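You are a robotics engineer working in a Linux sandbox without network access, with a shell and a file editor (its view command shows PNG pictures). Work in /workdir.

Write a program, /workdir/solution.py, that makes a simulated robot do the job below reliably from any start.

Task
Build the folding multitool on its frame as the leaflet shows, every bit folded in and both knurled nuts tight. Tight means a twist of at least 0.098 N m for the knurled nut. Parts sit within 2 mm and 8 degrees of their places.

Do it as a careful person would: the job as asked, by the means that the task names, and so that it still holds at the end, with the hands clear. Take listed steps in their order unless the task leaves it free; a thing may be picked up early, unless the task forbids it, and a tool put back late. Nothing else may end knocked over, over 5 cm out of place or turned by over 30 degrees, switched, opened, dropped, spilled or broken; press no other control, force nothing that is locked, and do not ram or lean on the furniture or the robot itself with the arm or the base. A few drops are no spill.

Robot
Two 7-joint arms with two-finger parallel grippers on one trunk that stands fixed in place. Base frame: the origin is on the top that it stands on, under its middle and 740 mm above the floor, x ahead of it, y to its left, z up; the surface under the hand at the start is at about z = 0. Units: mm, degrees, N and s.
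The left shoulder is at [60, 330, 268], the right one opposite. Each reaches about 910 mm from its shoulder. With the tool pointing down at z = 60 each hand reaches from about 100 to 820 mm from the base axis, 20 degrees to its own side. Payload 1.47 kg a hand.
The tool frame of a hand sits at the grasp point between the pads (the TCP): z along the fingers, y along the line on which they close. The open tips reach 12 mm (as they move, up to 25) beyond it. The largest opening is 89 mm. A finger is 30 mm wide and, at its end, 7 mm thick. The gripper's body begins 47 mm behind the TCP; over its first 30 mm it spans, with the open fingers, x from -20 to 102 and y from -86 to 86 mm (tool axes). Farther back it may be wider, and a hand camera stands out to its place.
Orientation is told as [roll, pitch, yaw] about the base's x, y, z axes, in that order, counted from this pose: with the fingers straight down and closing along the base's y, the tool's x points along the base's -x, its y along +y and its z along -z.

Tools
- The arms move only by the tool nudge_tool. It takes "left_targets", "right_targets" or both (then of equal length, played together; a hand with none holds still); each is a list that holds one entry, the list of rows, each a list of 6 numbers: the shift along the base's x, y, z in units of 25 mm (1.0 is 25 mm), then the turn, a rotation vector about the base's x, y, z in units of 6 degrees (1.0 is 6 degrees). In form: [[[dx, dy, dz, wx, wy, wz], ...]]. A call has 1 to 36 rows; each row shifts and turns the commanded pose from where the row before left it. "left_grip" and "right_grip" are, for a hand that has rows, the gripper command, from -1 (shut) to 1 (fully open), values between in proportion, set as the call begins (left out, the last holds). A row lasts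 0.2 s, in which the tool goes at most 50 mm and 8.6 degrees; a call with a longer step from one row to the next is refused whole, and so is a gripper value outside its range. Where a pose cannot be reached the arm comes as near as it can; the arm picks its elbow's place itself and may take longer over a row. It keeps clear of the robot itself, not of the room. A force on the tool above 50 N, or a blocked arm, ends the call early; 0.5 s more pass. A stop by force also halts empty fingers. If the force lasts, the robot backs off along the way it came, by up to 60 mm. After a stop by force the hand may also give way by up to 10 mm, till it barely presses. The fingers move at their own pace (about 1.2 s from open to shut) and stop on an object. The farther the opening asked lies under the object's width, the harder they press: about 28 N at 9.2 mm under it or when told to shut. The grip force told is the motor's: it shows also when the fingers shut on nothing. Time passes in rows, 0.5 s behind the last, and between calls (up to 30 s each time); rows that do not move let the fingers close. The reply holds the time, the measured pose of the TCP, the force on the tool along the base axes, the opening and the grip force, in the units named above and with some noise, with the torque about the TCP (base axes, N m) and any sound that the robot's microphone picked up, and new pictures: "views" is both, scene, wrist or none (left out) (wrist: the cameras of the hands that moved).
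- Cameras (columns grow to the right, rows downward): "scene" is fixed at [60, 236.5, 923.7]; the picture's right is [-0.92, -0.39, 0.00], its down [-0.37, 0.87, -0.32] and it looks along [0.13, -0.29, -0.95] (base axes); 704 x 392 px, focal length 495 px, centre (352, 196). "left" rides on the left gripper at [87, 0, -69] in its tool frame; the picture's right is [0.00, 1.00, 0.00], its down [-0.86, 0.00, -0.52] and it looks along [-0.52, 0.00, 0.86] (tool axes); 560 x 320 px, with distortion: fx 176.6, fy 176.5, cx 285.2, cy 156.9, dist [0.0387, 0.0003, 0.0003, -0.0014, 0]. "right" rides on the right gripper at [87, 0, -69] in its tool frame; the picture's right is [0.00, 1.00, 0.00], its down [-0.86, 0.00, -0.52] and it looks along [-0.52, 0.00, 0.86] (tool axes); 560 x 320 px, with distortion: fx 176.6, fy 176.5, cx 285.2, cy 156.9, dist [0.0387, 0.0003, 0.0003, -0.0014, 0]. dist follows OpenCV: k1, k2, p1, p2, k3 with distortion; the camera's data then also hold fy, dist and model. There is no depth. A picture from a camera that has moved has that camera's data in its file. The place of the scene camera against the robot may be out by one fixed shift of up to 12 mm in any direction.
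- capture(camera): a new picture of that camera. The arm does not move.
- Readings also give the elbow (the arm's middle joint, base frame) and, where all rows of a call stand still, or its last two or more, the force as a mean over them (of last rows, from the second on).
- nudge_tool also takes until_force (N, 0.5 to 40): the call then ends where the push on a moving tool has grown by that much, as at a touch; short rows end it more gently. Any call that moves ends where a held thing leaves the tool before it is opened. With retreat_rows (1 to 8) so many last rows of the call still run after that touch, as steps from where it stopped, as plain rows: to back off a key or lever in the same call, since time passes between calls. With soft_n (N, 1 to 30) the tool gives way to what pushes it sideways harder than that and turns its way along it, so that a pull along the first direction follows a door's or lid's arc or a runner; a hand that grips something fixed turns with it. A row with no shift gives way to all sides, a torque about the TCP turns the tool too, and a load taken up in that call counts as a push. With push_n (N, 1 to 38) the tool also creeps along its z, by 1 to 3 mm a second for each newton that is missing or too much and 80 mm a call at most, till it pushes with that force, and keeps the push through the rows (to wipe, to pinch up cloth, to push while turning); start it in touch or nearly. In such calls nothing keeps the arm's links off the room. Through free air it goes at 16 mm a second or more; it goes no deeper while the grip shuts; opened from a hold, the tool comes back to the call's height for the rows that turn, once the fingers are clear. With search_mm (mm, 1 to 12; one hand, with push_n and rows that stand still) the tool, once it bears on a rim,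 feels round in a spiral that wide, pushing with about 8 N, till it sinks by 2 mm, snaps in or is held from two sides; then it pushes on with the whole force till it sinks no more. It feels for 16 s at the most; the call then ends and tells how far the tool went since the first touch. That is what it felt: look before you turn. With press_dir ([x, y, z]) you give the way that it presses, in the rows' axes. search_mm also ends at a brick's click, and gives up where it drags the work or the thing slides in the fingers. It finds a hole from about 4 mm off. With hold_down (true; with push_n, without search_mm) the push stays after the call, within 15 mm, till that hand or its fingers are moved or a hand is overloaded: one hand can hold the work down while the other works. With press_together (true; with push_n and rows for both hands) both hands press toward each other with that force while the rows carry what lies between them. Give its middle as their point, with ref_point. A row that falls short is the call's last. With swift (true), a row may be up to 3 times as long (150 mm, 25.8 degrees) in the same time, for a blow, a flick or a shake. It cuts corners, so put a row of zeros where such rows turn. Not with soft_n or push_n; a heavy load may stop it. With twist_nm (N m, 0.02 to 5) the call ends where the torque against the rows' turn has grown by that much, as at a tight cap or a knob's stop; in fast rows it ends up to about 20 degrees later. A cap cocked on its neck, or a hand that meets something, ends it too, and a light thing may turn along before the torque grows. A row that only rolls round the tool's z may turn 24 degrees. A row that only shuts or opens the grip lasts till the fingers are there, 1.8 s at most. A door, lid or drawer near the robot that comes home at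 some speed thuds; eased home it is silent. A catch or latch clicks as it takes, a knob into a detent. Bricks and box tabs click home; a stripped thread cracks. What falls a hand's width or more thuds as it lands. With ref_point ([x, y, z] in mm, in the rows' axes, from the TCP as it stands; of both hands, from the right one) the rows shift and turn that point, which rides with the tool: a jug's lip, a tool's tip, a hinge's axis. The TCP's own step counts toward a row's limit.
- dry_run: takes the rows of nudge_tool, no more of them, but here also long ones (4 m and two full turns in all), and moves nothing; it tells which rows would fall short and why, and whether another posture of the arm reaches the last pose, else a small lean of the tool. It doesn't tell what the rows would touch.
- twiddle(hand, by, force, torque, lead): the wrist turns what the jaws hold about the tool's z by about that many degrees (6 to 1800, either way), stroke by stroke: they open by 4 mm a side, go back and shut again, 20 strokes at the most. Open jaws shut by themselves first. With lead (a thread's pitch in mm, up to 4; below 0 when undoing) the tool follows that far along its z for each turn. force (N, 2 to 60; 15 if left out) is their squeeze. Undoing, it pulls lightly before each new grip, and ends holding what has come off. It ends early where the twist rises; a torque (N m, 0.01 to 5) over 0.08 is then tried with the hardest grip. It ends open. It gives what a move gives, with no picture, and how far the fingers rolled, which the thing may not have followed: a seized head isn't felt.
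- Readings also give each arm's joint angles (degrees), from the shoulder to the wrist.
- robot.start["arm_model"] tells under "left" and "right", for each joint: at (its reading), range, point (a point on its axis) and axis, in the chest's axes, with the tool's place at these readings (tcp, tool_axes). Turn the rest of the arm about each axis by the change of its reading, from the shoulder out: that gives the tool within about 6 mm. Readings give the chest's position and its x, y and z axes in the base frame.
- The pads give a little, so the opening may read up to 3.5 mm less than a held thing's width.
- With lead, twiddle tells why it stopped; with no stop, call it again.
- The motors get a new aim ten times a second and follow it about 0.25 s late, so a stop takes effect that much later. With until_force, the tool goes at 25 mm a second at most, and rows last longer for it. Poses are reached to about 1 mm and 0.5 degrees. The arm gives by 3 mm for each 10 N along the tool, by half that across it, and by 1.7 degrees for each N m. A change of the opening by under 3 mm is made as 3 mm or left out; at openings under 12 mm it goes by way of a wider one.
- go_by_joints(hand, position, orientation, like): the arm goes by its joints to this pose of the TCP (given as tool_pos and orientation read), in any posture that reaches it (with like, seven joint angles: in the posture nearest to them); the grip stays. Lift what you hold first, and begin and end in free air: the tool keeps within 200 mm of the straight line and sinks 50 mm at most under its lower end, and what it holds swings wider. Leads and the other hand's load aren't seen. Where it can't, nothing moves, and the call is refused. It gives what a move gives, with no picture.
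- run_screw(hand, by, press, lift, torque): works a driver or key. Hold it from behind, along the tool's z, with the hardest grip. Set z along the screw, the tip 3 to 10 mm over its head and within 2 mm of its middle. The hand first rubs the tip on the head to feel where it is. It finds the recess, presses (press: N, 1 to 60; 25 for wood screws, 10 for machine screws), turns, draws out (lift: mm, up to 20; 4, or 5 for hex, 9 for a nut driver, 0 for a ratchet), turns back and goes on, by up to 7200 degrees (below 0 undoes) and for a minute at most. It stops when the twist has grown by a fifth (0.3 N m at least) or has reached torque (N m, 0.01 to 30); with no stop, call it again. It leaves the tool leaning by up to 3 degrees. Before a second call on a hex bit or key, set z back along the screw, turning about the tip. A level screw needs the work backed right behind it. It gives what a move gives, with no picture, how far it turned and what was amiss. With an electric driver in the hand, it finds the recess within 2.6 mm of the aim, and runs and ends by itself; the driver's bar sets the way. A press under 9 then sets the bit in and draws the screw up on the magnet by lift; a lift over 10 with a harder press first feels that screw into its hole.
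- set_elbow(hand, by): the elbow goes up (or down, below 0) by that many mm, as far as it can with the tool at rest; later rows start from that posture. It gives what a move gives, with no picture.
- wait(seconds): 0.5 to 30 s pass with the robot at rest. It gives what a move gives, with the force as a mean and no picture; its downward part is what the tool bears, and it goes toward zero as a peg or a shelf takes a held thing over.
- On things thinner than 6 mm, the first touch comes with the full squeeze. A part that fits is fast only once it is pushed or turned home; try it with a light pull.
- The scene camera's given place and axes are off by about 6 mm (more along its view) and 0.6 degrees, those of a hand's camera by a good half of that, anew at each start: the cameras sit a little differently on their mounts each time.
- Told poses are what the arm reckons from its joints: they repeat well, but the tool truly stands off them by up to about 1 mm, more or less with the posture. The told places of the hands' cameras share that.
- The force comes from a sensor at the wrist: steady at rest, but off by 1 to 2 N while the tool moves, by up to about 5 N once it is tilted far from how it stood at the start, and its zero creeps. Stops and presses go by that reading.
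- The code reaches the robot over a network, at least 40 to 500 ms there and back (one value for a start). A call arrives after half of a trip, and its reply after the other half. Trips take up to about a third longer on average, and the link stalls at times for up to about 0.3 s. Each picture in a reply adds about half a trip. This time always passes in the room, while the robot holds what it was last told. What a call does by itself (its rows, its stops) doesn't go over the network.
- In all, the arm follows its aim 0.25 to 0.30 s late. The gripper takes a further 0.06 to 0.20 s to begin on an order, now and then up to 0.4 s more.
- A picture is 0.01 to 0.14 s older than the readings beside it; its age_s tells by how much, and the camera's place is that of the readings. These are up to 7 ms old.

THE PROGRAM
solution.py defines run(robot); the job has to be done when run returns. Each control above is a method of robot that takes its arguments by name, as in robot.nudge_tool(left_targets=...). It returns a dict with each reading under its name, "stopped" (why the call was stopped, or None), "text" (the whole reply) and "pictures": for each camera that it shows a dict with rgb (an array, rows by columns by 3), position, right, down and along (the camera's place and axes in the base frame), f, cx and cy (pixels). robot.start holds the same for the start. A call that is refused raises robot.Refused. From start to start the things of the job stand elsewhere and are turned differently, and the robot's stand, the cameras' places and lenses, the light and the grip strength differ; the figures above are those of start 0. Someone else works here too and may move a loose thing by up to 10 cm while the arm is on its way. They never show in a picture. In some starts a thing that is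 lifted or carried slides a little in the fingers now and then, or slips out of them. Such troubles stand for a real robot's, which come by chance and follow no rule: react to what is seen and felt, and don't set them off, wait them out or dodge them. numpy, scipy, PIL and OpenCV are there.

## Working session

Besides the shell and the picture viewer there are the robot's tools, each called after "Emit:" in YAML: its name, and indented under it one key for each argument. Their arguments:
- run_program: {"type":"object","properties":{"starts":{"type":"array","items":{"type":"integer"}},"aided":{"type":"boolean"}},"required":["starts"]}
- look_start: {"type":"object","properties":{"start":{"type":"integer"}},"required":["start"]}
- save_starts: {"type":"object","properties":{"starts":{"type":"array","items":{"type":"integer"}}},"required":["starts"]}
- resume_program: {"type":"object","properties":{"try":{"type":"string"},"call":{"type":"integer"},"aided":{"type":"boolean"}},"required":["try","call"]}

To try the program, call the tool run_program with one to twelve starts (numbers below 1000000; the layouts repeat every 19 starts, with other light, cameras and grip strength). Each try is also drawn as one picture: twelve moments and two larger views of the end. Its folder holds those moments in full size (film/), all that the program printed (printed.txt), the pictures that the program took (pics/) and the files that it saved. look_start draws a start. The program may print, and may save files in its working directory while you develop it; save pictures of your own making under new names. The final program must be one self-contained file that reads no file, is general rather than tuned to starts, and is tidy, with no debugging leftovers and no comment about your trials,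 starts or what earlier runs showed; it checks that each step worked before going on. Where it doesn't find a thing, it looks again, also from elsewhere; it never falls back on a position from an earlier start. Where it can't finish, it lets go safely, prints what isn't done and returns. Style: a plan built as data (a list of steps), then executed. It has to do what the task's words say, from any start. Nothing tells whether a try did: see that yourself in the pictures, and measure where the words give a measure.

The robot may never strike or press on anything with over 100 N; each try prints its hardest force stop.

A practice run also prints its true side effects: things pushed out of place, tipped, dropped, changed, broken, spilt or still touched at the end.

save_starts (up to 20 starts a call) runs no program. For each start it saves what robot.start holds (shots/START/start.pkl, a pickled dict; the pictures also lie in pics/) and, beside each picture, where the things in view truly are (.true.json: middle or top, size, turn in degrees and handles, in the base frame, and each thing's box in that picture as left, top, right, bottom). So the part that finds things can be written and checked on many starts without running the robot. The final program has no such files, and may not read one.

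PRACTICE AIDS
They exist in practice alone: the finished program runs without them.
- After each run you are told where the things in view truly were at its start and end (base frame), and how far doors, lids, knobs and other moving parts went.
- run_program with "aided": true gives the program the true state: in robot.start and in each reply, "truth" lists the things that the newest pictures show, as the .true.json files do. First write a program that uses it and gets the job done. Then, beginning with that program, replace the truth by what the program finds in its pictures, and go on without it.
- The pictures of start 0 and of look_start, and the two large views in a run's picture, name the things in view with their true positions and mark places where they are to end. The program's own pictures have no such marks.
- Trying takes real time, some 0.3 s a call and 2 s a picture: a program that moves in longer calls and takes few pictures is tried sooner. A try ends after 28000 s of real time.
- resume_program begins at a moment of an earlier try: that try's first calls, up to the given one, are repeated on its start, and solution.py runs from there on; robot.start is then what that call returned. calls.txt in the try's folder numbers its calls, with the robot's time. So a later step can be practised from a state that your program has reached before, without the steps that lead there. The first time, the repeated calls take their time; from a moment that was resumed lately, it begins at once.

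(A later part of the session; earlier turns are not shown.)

View /workdir/v/sc0.png

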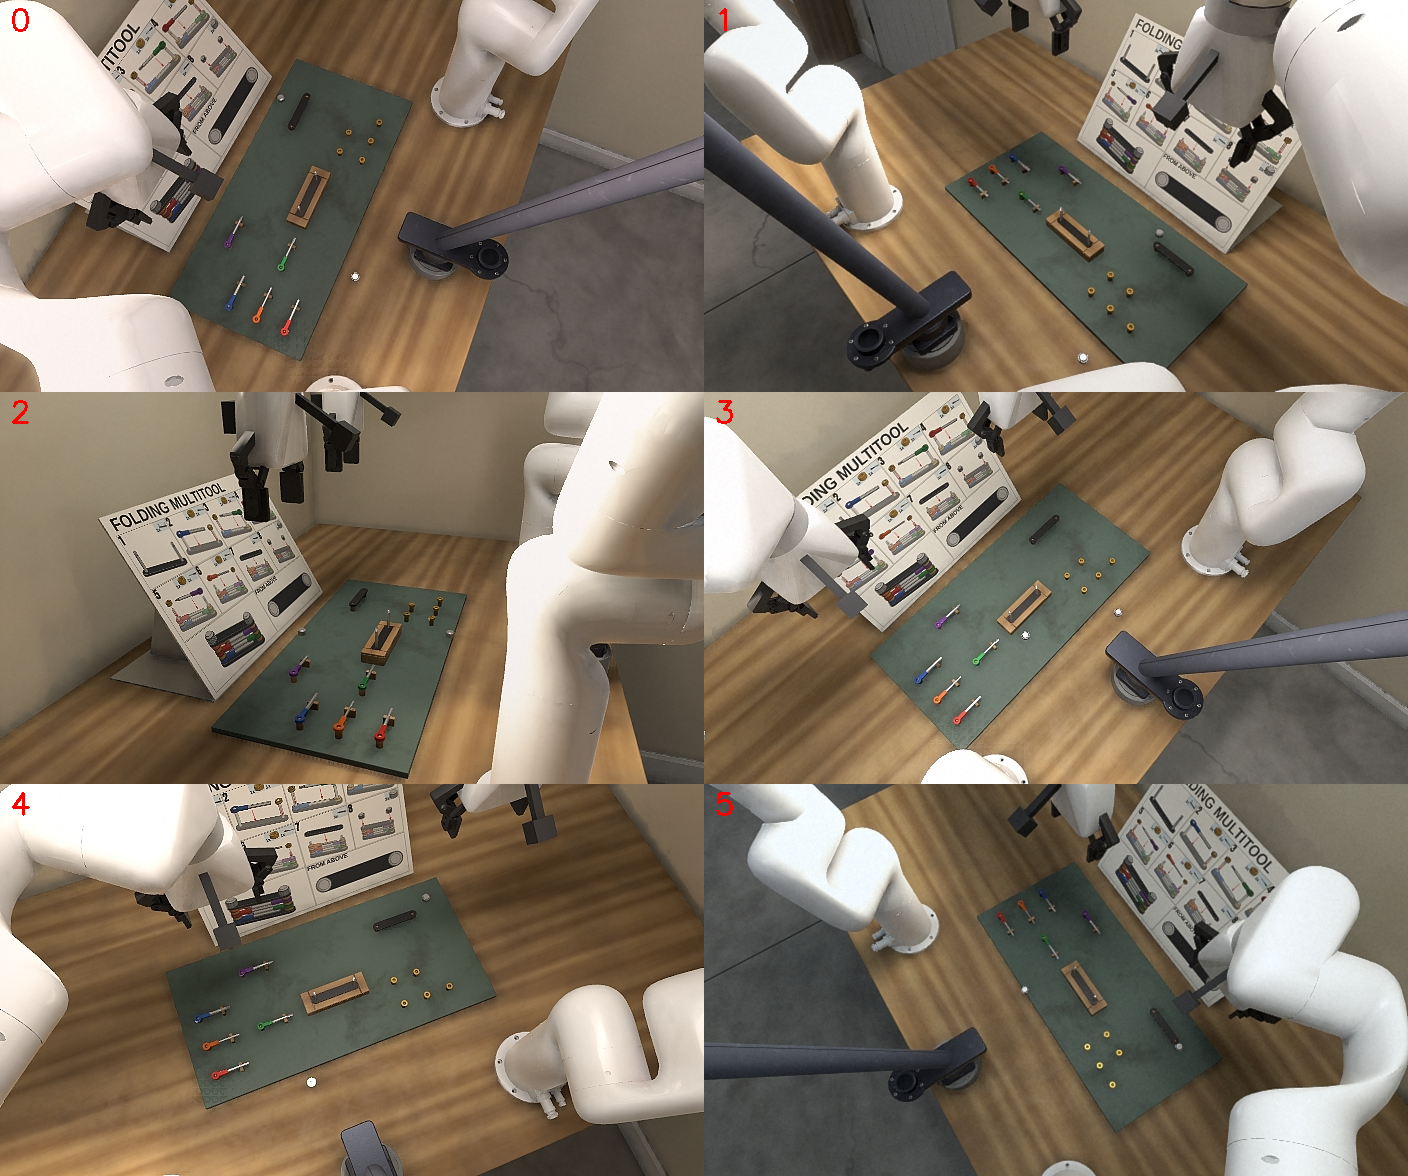

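View /workdir/v/sc6.png

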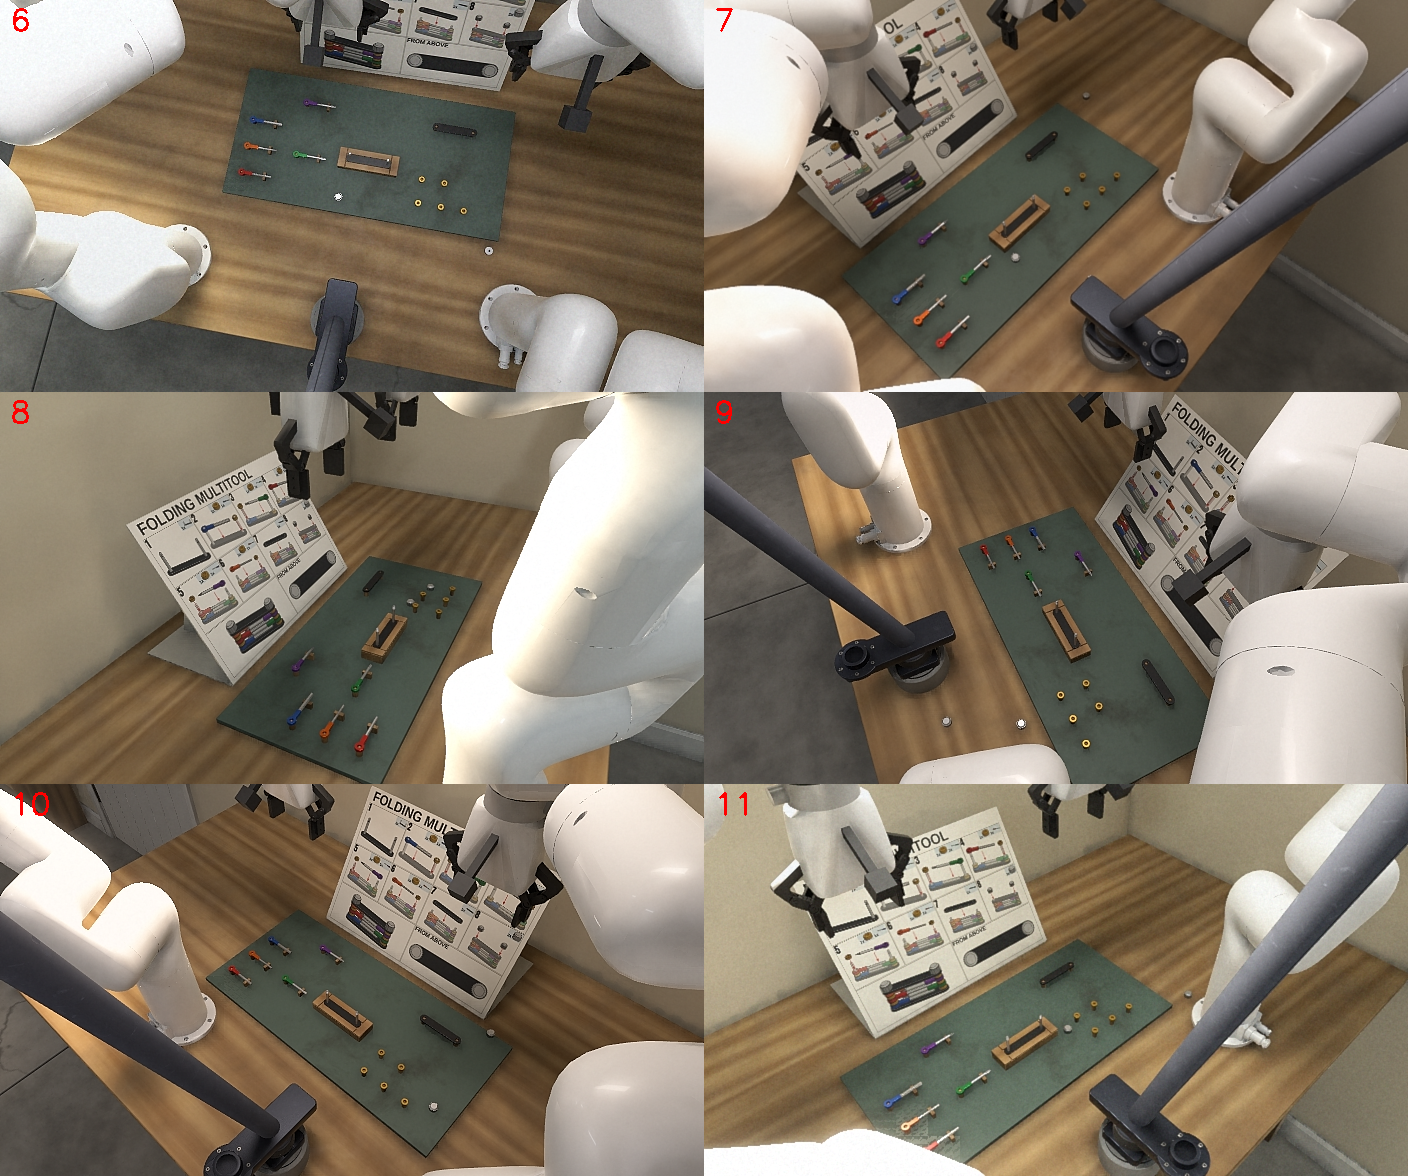

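View /workdir/v/sc12.png

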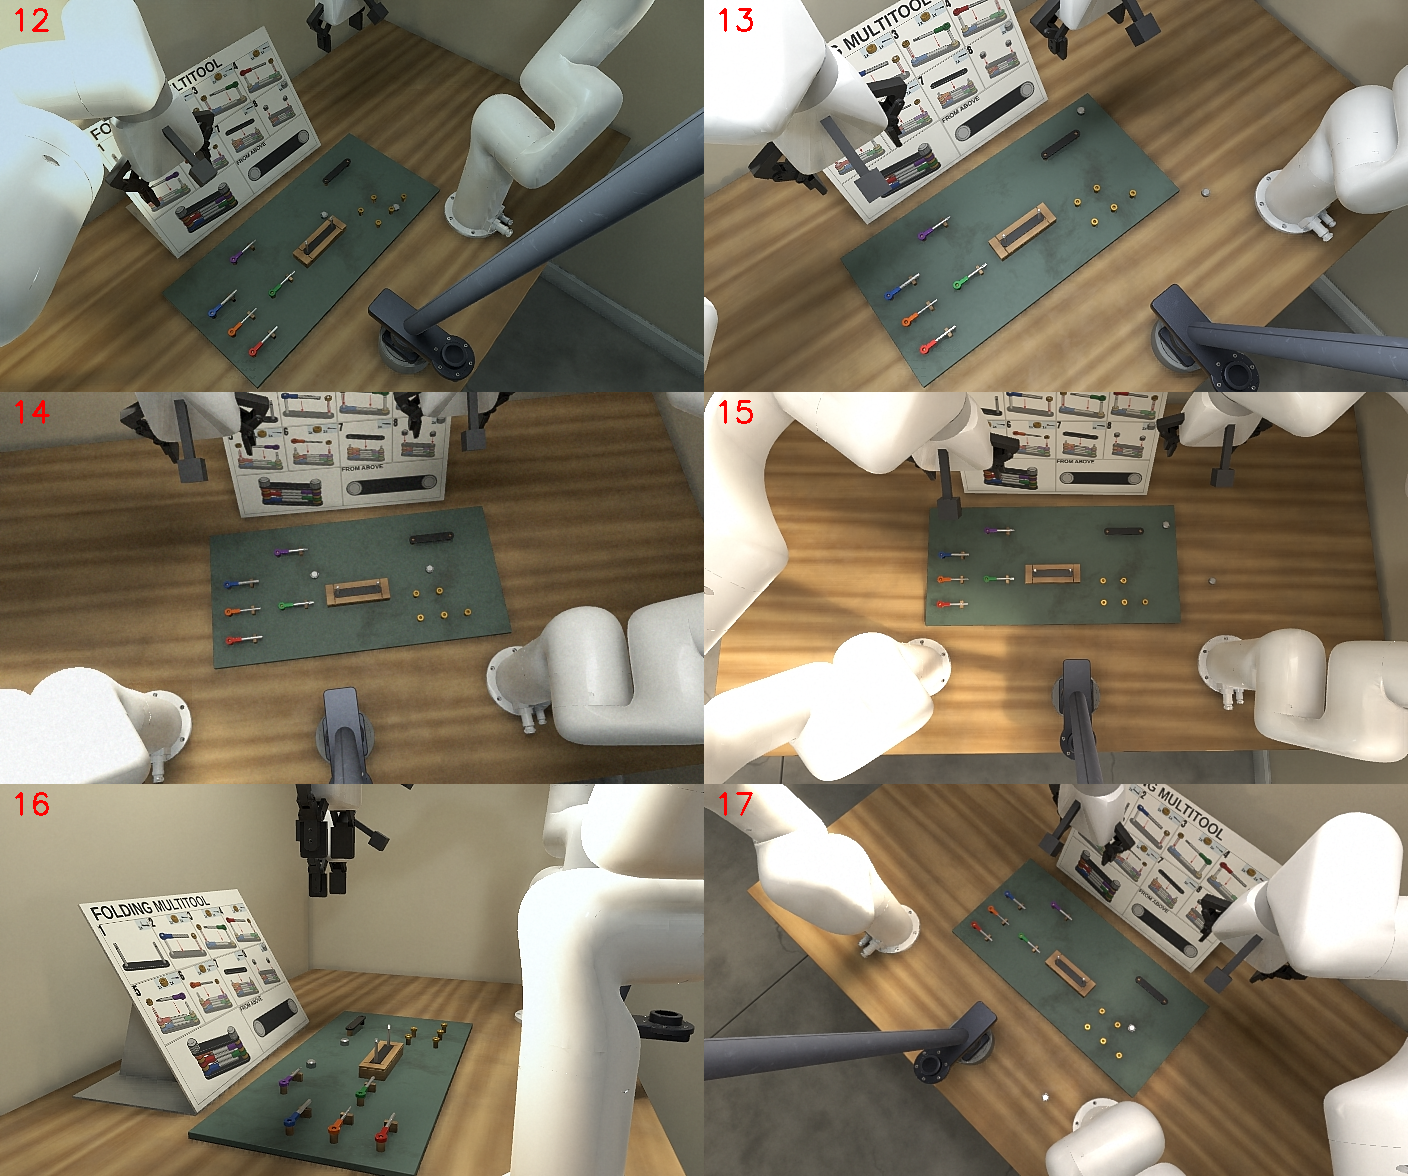

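```bash
cd /workdir; mkdir -p dev; cat > dev/base0.py <<'EOF'
import numpy as np, cv2, pickle, json
from scipy.spatial.transform import Rotation as Rot
R0=np.diag([-1.,1,-1])
def rot(roll=0,pitch=0,yaw=0): return Rot.from_euler('xyz',[roll,pitch,yaw],degrees=True).as_matrix()@R0
class Bot:
    def __init__(s,robot):
        s.r=robot; s.last=robot.start; s.n=0
        s.cmd={h:s.pose(h) for h in('left','right')}
    def pose(s,h):
        return np.array(s.last[h+'_tool_pos'],float), rot(*s.last[h+'_orientation'])
    def move(s,h,p=None,R=None,grip=None,step=40,astep=8,n=None,**kw):
        p0,Ra=s.pose(h)
        p=p0 if p is None else np.array(p,float); R=Ra if R is None else R
        d=p-p0; w=Rot.from_matrix(R@Ra.T).as_rotvec(degrees=True)
        if n is None: n=max(1,int(np.ceil(np.linalg.norm(d)/step)),int(np.ceil(np.linalg.norm(w)/astep)))
        rows=[list(d/n/25)+list(w/n/6)]*n
        while rows:
            a={h+'_targets':[rows[:36]]}; rows=rows[36:]
            if grip is not None:a[h+'_grip']=grip
            s.last=s.r.nudge_tool(**a,**kw)
            if s.last['stopped']: print('STOP',s.last['stopped']); break
        print(h,'to',np.round(p,1),'at',s.last[h+'_tool_pos'],s.last[h+'_orientation'],'F',s.last[h+'_wrist_force'],'gap',s.last[h+'_finger_gap'],'t',s.last['t'])
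        return s.last
    def shot(s,cam,name):
        r=s.r.capture(camera=cam)
        pickle.dump(r,open(name+'.pkl','wb'))
        return r
EOF
cat dev/base0.py > solution.py; cat >> solution.py <<'EOF'
def run(robot):
    b=Bot(robot)
    b.move('right',[330,-330,300])
    # leaflet: centre about (510,-18,133), leaning back
    for i,(y,z,x) in enumerate([(110,210,470),(-20,210,470),(-140,210,470),(110,130,430),(-20,130,430),(-140,130,430),(100,80,410),(-120,80,410)]):
        b.move('left',[x,y,z],rot(0,-25,0))
        r=b.shot('left',f'leaf{i}')
    print(r['text'])
    b.move('left',[300,0,200],rot())
    for i,(x,y,z) in enumerate([(260,-5,100),(260,-5,80),(250,130,55),(250,230,55),(305,230,55),(243,-160,55),(355,-165,55),(406,-182,45)]):
        b.move('left',[x,y,110],rot())
        b.move('left',[x,y,z],rot())
        r=b.shot('left',f'part{i}')
        b.move('left',[x,y,110],rot())
EOF
```

```text
(no output)
```

Emit:
run_program:
  starts: [0]
  aided: true

```text
start 0: the program ran to its end; ended at 53 s after 50 calls; force stops 0; side effects: none; picture: runs/002_start0/film.png
truly, at the start (base frame, mm): blue hex bit middle [305.0, 214.0, 24.0], turned -90.0 degrees; green star bit middle [250.0, 113.0, 24.0], turned -90.0 degrees; red hex bit middle [195.0, 213.0, 24.0], turned -90.0 degrees; brass spacer middle [195.0, -205.0, 24.0], turned -90.0 degrees; purple cross bit middle [360.0, 114.0, 24.0], turned -90.0 degrees; brass spacer middle [243.0, -115.0, 24.0], turned -90.0 degrees; orange hex bit middle [250.0, 213.0, 24.0], turned -90.0 degrees; brass spacer middle [243.0, -160.0, 24.0], turned -90.0 degrees; black side plate middle [355.0, -165.0, 23.0], turned -90.0 degrees; knurled nut middle [119.0, 100.0, 5.0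], turned -78.0 degrees; knurled nut middle [406.0, -182.0, 14.0], turned -155.0 degrees; multitool leaflet middle [551.0, -18.0, 133.0], turned -92.0 degrees; multitool frame middle [260.0, -5.0, 45.0], turned -90.0 degrees; multitool job board middle [285.0, -5.0, 14.0], turned -90.0 degrees
truly, at the end (base frame, mm): blue hex bit middle [305.0, 214.0, 24.0], turned -90.0 degrees; brass spacer middle [195.0, -115.0, 24.0], turned -90.0 degrees; green star bit middle [250.0, 113.0, 24.0], turned -90.0 degrees; brass spacer middle [195.0, -160.0, 24.0], turned -90.0 degrees; brass spacer middle [195.0, -205.0, 24.0], turned -90.0 degrees; purple cross bit middle [360.0, 114.0, 24.0], turned -90.0 degrees; brass spacer middle [243.0, -115.0, 24.0], turned -90.0 degrees; orange hex bit middle [250.0, 213.0, 24.0], turned -90.0 degrees; brass spacer middle [243.0, -160.0, 24.0], turned -90.0 degrees; black side plate middle [355.0, -165.0, 23.0], turned -90.0 degrees; knurled nut middle [119.0, 100.0, 5.0], turned -78.0 degrees; knurled nut middle [406.0, -182.0, 14.0], turned -155.0 degrees; multitool leaflet middle [551.0, -18.0, 133.0], turned -92.0 degrees; multitool job board middle [285.0, -5.0, 14.0], turned -90.0 degrees; multitool frame middle [260.0, -5.0, 45.0], turned -90.0 degrees
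] gap 88.9 t 19.6
left to [260.  -5. 110.] at [259.8, -4.8, 109.7] [0.0, 0.2, -0.1] F [0.1, -0.3, 0.3] gap 88.9 t 21.0
left to [260.  -5. 100.] at [260.0, -5.4, 100.1] [0.3, -0.3, 0.2] F [-0.1, 0.2, 0.4] gap 88.9 t 21.8
left to [260.  -5. 110.] at [260.4, -4.9, 109.7] [-0.4, 0.0, -0.4] F [0.2, -0.6, -0.2] gap 88.9 t 22.9
left to [260.  -5. 110.] at [260.9, -5.2, 111.0] [0.0, 0.1, 0.1] F [-0.4, -0.4, -0.1] gap 88.9 t 23.7
left to [260.  -5.  80.] at [258.7, -4.8, 79.9] [0.1, 0.2, 0.1] F [-0.6, 0.1, 0.6] gap 88.9 t 24.6
left to [260.  -5. 110.] at [260.3, -4.2, 110.2] [0.0, -0.4, 0.2] F [-0.3, -0.1, 0.2] gap 88.9 t 25.6
left to [250. 130. 110.] at [249.4, 129.4, 108.8] [-0.1, 0.0, 0.0] F [-0.5, -0.2, 0.4] gap 88.9 t 27.2
left to [250. 130.  55.] at [250.5, 129.8, 55.6] [0.2, 0.3, -0.1] F [-0.1, 0.1, 0.6] gap 88.9 t 28.3
left to [250. 130. 110.] at [250.1, 129.7, 109.6] [-0.2, -0.1, 0.0] F [0.3, -0.3, 0.3] gap 88.9 t 29.5
left to [250. 230. 110.] at [250.0, 229.8, 109.7] [-0.4, 0.0, 0.0] F [-0.7, -0.1, 0.3] gap 88.9 t 30.8
left to [250. 230.  55.] at [249.7, 230.5, 55.0] [0.4, 0.3, 0.0] F [-0.7, -0.2, 0.4] gap 88.9 t 31.8
left to [250. 230. 110.] at [250.7, 230.2, 110.2] [0.2, -0.2, -0.1] F [-0.2, -0.5, 0.5] gap 88.9 t 33.0
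left to [305. 230. 110.] at [304.4, 229.8, 109.9] [0.2, -0.3, -0.1] F [-0.3, -0.5, 0.4] gap 88.9 t 34.9
left to [305. 230.  55.] at [305.3, 229.8, 55.3] [0.0, 0.1, -0.1] F [-0.4, 0.2, 1.3] gap 88.9 t 35.9
left to [305. 230. 110.] at [305.5, 229.8, 110.1] [-0.1, 0.0, -0.1] F [-0.3, 0.1, 0.8] gap 88.9 t 37.9
left to [ 243. -160.  110.] at [243.0, -159.1, 110.4] [-0.3, -0.1, 0.3] F [-0.1, 0.1, 0.1] gap 88.9 t 41.3
left to [ 243. -160.   55.] at [243.2, -160.3, 55.0] [0.2, 0.1, -0.2] F [-0.3, 0.3, 0.2] gap 88.9 t 42.5
left to [ 243. -160.  110.] at [243.1, -160.6, 109.2] [0.0, 0.1, 0.3] F [-0.1, 0.1, 0.5] gap 88.9 t 44.5
left to [ 355. -165.  110.] at [353.9, -165.2, 110.2] [-0.1, 0.0, 0.1] F [0.1, 0.1, 0.3] gap 88.9 t 46.6
left to [ 355. -165.   55.] at [356.1, -165.2, 55.2] [0.1, 0.1, -0.4] F [-0.2, 0.1, 0.4] gap 88.9 t 48.4
left to [ 355. -165.  110.] at [355.0, -164.3, 109.6] [-0.1, 0.0, 0.1] F [0.0, -0.1, 0.3] gap 88.9 t 49.6
left to [ 406. -182.  110.] at [405.6, -182.7, 110.7] [-0.1, 0.0, 0.1] F [-0.3, 0.2, 0.6] gap 88.9 t 50.8
left to [ 406. -182.   45.] at [406.1, -181.7, 44.8] [-0.1, 0.0, 0.1] F [-0.1, 0.2, 0.7] gap 88.9 t 52.0
left to [ 406. -182.  110.] at [405.9, -181.4, 109.1] [0.2, 0.0, -0.2] F [-0.1, 0.1, -0.1] gap 88.9 t 53.2
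```

```bash
cd /workdir; ls runs/002_start0 runs/002_start0/*/; head -50 runs/002_start0/printed.txt; head -20 runs/002_start0/calls.txt; python3 -c "
import pickle,cv2,numpy as np
L=lambda n: pickle.load(open('runs/002_start0/'+n+'.pkl','rb'))['pictures']['left']['rgb'][::-1,::-1,::-1]
a=[L(f'leaf{i}') for i in range(8)]
cv2.imwrite('v/a.png',np.vstack([np.hstack(a[k:k+2]) for k in (0,2,4,6)]))
a=[L(f'part{i}') for i in range(8)]
cv2.imwrite('v/b.png',np.vstack([np.hstack(a[k:k+2]) for k in (0,2,4,6)]))
"
```

```text
runs/002_start0:
calls.txt
film
film.png
leaf0.pkl
leaf1.pkl
leaf2.pkl
leaf3.pkl
leaf4.pkl
leaf5.pkl
leaf6.pkl
leaf7.pkl
part0.pkl
part1.pkl
part2.pkl
part3.pkl
part4.pkl
part5.pkl
part6.pkl
part7.pkl
pics
printed.txt
solution.py

runs/002_start0/film/:
00_0s.png
01_6s.png
02_12s.png
03_17s.png
04_22s.png
05_27s.png
06_27s.png
07_33s.png
08_41s.png
09_47s.png
10_52s.png
11_53s.png

runs/002_start0/pics/:
000_left.json
000_left.png
000_right.json
000_right.png
000_scene.json
000_scene.png
003_left.json
003_left.png
005_left.json
005_left.png
008_left.json
008_left.png
010_left.json
010_left.png
012_left.json
012_left.png
015_left.json
015_left.png
017_left.json
017_left.png
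020_left.json
020_left.png
025_left.json
025_left.png
029_left.json
029_left.png
034_left.json
034_left.png
038_left.json
038_left.png
043_left.json
043_left.png
048_left.json
048_left.png
053_left.json
053_left.png
058_left.json
058_left.png
right to [ 330. -330.  300.] at [330.0, -330.5, 299.7] [0.1, -0.1, 0.1] F [0.3, 0.2, 0.0] gap 88.9 t 1.3
left to [470. 110. 210.] at [469.6, 109.3, 210.4] [0.0, -24.8, -0.2] F [0.0, -0.5, 0.5] gap 88.9 t 2.9
left to [470. -20. 210.] at [470.4, -19.9, 209.9] [0.0, -24.9, -0.1] F [0.3, -0.8, 0.4] gap 88.9 t 4.6
left to [ 470. -140.  210.] at [469.6, -139.6, 210.2] [0.2, -25.2, 0.2] F [0.2, 0.0, 0.7] gap 88.9 t 6.2
left to [430. 110. 130.] at [429.4, 110.5, 129.4] [-0.4, -25.1, 0.2] F [0.0, 0.1, -0.5] gap 88.9 t 8.5
left to [430. -20. 130.] at [430.7, -20.9, 129.4] [0.3, -24.7, -0.3] F [-0.6, -0.4, 0.9] gap 88.9 t 10.2
left to [ 430. -140.  130.] at [430.4, -139.8, 130.6] [0.0, -25.2, 0.2] F [0.1, -0.4, 0.2] gap 88.9 t 11.7
left to [410. 100.  80.] at [409.7, 101.5, 80.4] [-0.4, -25.3, 0.2] F [0.3, -0.4, 0.1] gap 88.9 t 14.0
left to [ 410. -120.   80.] at [411.8, -119.9, 79.9] [0.3, -24.9, -0.3] F [-0.4, -0.2, 0.1] gap 88.9 t 16.8
taken
left to [300.   0. 200.] at [298.9, -0.4, 199.4] [-0.1, 0.2, 0.2] F [0.2, -0.1, 0.5] gap 88.9 t 19.6
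left to [260.  -5. 110.] at [259.8, -4.8, 109.7] [0.0, 0.2, -0.1] F [0.1, -0.3, 0.3] gap 88.9 t 21.0
left to [260.  -5. 100.] at [260.0, -5.4, 100.1] [0.3, -0.3, 0.2] F [-0.1, 0.2, 0.4] gap 88.9 t 21.8
left to [260.  -5. 110.] at [260.4, -4.9, 109.7] [-0.4, 0.0, -0.4] F [0.2, -0.6, -0.2] gap 88.9 t 22.9
left to [260.  -5. 110.] at [260.9, -5.2, 111.0] [0.0, 0.1, 0.1] F [-0.4, -0.4, -0.1] gap 88.9 t 23.7
left to [260.  -5.  80.] at [258.7, -4.8, 79.9] [0.1, 0.2, 0.1] F [-0.6, 0.1, 0.6] gap 88.9 t 24.6
left to [260.  -5. 110.] at [260.3, -4.2, 110.2] [0.0, -0.4, 0.2] F [-0.3, -0.1, 0.2] gap 88.9 t 25.6
left to [250. 130. 110.] at [249.4, 129.4, 108.8] [-0.1, 0.0, 0.0] F [-0.5, -0.2, 0.4] gap 88.9 t 27.2
left to [250. 130.  55.] at [250.5, 129.8, 55.6] [0.2, 0.3, -0.1] F [-0.1, 0.1, 0.6] gap 88.9 t 28.3
left to [250. 130. 110.] at [250.1, 129.7, 109.6] [-0.2, -0.1, 0.0] F [0.3, -0.3, 0.3] gap 88.9 t 29.5
left to [250. 230. 110.] at [250.0, 229.8, 109.7] [-0.4, 0.0, 0.0] F [-0.7, -0.1, 0.3] gap 88.9 t 30.8
left to [250. 230.  55.] at [249.7, 230.5, 55.0] [0.4, 0.3, 0.0] F [-0.7, -0.2, 0.4] gap 88.9 t 31.8
left to [250. 230. 110.] at [250.7, 230.2, 110.2] [0.2, -0.2, -0.1] F [-0.2, -0.5, 0.5] gap 88.9 t 33.0
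left to [305. 230. 110.] at [304.4, 229.8, 109.9] [0.2, -0.3, -0.1] F [-0.3, -0.5, 0.4] gap 88.9 t 34.9
left to [305. 230.  55.] at [305.3, 229.8, 55.3] [0.0, 0.1, -0.1] F [-0.4, 0.2, 1.3] gap 88.9 t 35.9
left to [305. 230. 110.] at [305.5, 229.8, 110.1] [-0.1, 0.0, -0.1] F [-0.3, 0.1, 0.8] gap 88.9 t 37.9
left to [ 243. -160.  110.] at [243.0, -159.1, 110.4] [-0.3, -0.1, 0.3] F [-0.1, 0.1, 0.1] gap 88.9 t 41.3
left to [ 243. -160.   55.] at [243.2, -160.3, 55.0] [0.2, 0.1, -0.2] F [-0.3, 0.3, 0.2] gap 88.9 t 42.5
left to [ 243. -160.  110.] at [243.1, -160.6, 109.2] [0.0, 0.1, 0.3] F [-0.1, 0.1, 0.5] gap 88.9 t 44.5
left to [ 355. -165.  110.] at [353.9, -165.2, 110.2] [-0.1, 0.0, 0.1] F [0.1, 0.1, 0.3] gap 88.9 t 46.6
left to [ 355. -165.   55.] at [356.1, -165.2, 55.2] [0.1, 0.1, -0.4] F [-0.2, 0.1, 0.4] gap 88.9 t 48.4
left to [ 355. -165.  110.] at [355.0, -164.3, 109.6] [-0.1, 0.0, 0.1] F [0.0, -0.1, 0.3] gap 88.9 t 49.6
left to [ 406. -182.  110.] at [405.6, -182.7, 110.7] [-0.1, 0.0, 0.1] F [-0.3, 0.2, 0.6] gap 88.9 t 50.8
left to [ 406. -182.   45.] at [406.1, -181.7, 44.8] [-0.1, 0.0, 0.1] F [-0.1, 0.2, 0.7] gap 88.9 t 52.0
left to [ 406. -182.  110.] at [405.9, -181.4, 109.1] [0.2, 0.0, -0.2] F [-0.1, 0.1, -0.1] gap 88.9 t 53.2
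1 1.3 s nudge_tool
2 2.9 s nudge_tool
3 3.0 s capture
4 4.6 s nudge_tool
5 4.7 s capture
6 6.2 s nudge_tool
7 6.3 s capture
8 8.5 s nudge_tool
9 8.6 s capture
10 10.2 s nudge_tool
11 10.3 s capture
12 11.7 s nudge_tool
13 11.9 s capture
14 14.0 s nudge_tool
15 14.2 s capture
16 16.8 s nudge_tool
17 16.9 s capture
18 19.6 s nudge_tool
19 21.0 s nudge_tool
20 21.8 s nudge_tool
```

View /workdir/v/a.png

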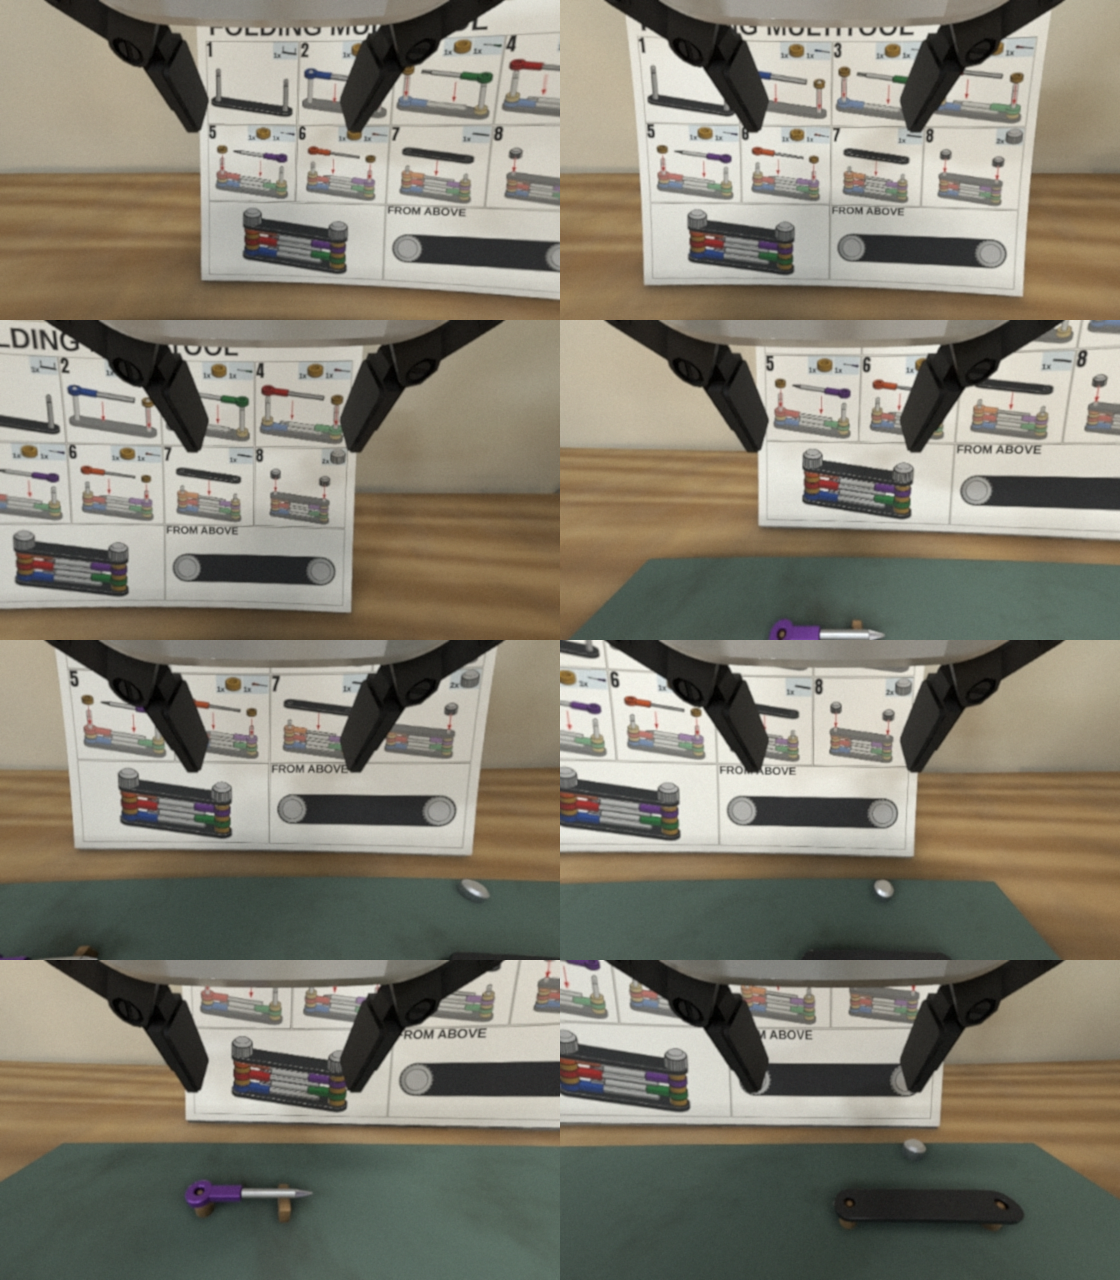

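View /workdir/v/b.png

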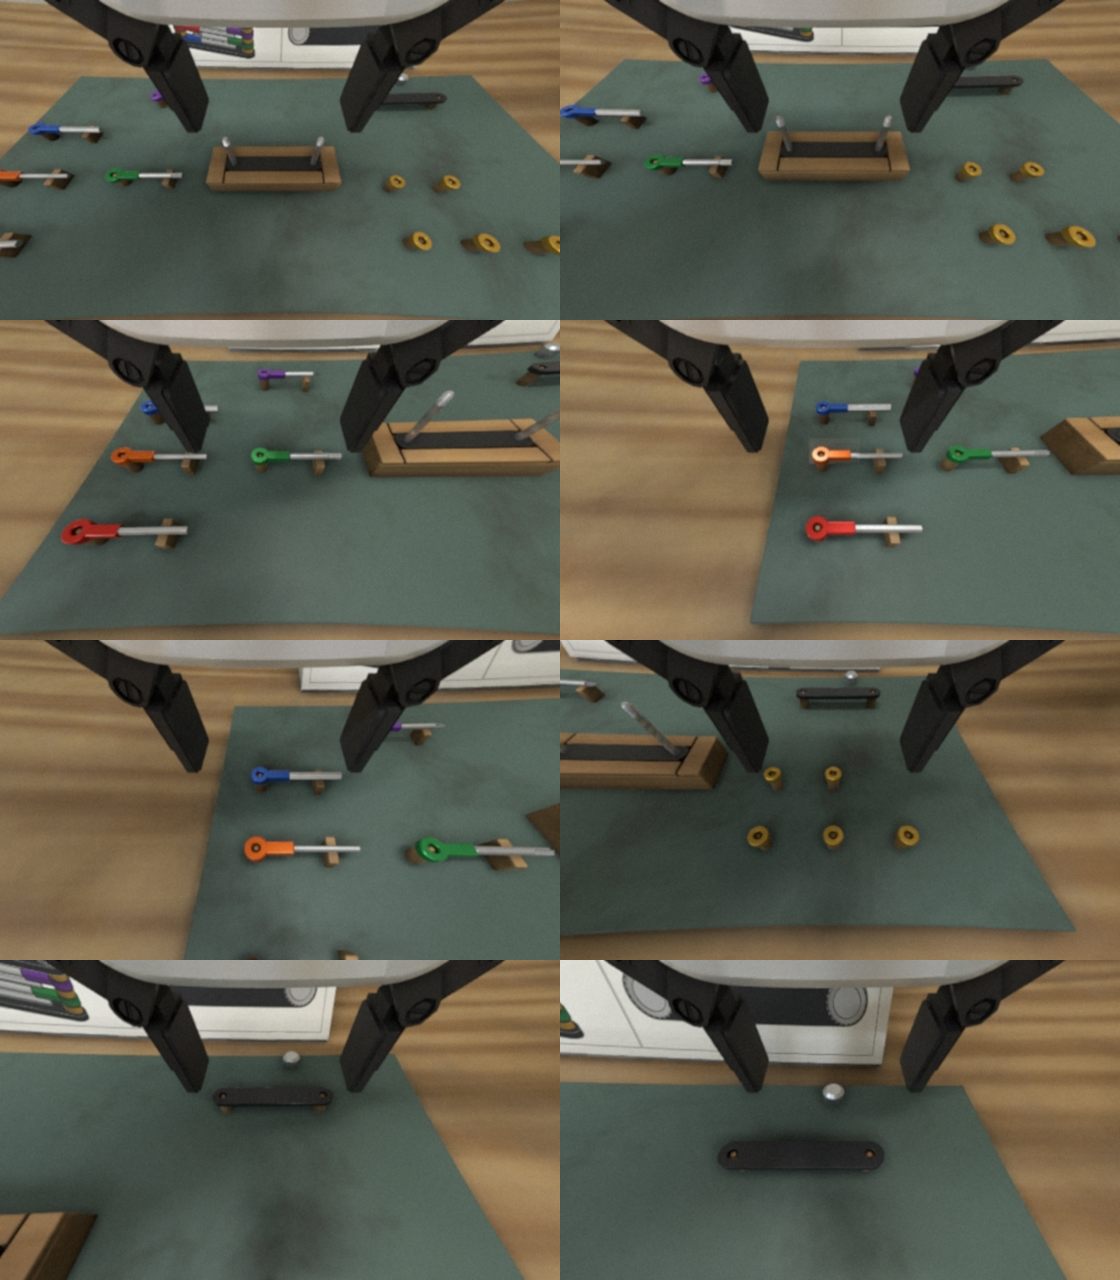

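View /workdir/runs/002_start0/film.png

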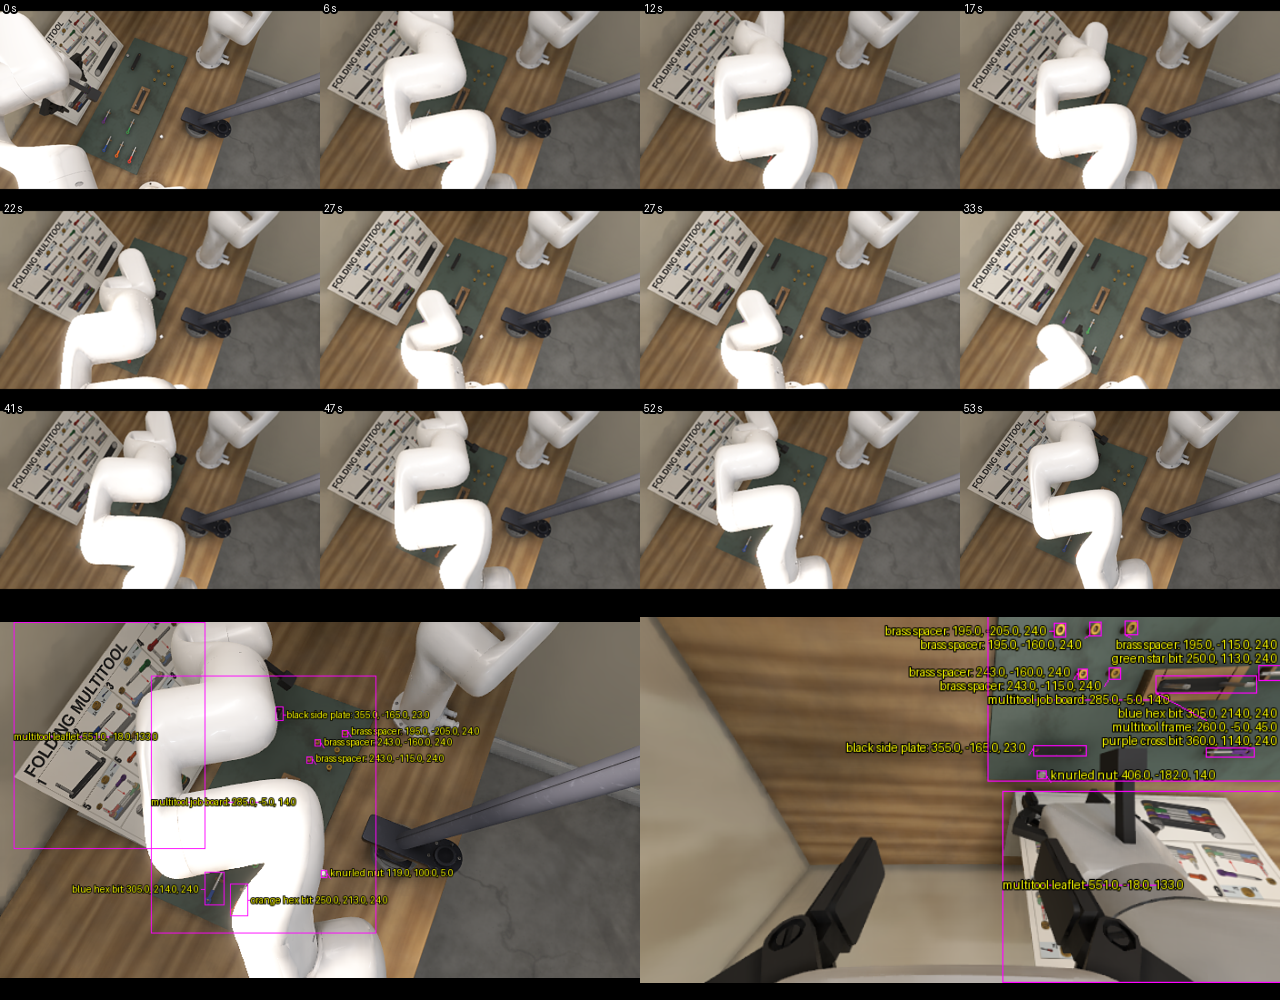

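```bash
cd /workdir; python3 -c "
import pickle,cv2,numpy as np
L=lambda n: pickle.load(open('runs/002_start0/'+n+'.pkl','rb'))['pictures']['left']['rgb'][::-1,::-1,::-1]
Z=lambda a,k: cv2.resize(np.ascontiguousarray(a),None,fx=k,fy=k,interpolation=cv2.INTER_CUBIC)
cv2.imwrite('v/a.png',np.vstack([Z(L('leaf1')[20:300,60:500],3),Z(L('leaf2')[20:220,0:440],3)]))
cv2.imwrite('v/b.png',np.vstack([np.hstack([Z(L('part2')[50:170,340:560],3),Z(L('part1')[90:210,170:390],3)]),np.hstack([Z(L('part4')[120:240,220:440],3),Z(L('part7')[110:230,140:360],3)]),np.hstack([Z(L('part5')[110:230,170:390],3),Z(L('leaf7')[160:280,260:480],3)])]))
"
```

```text
(no output)
```

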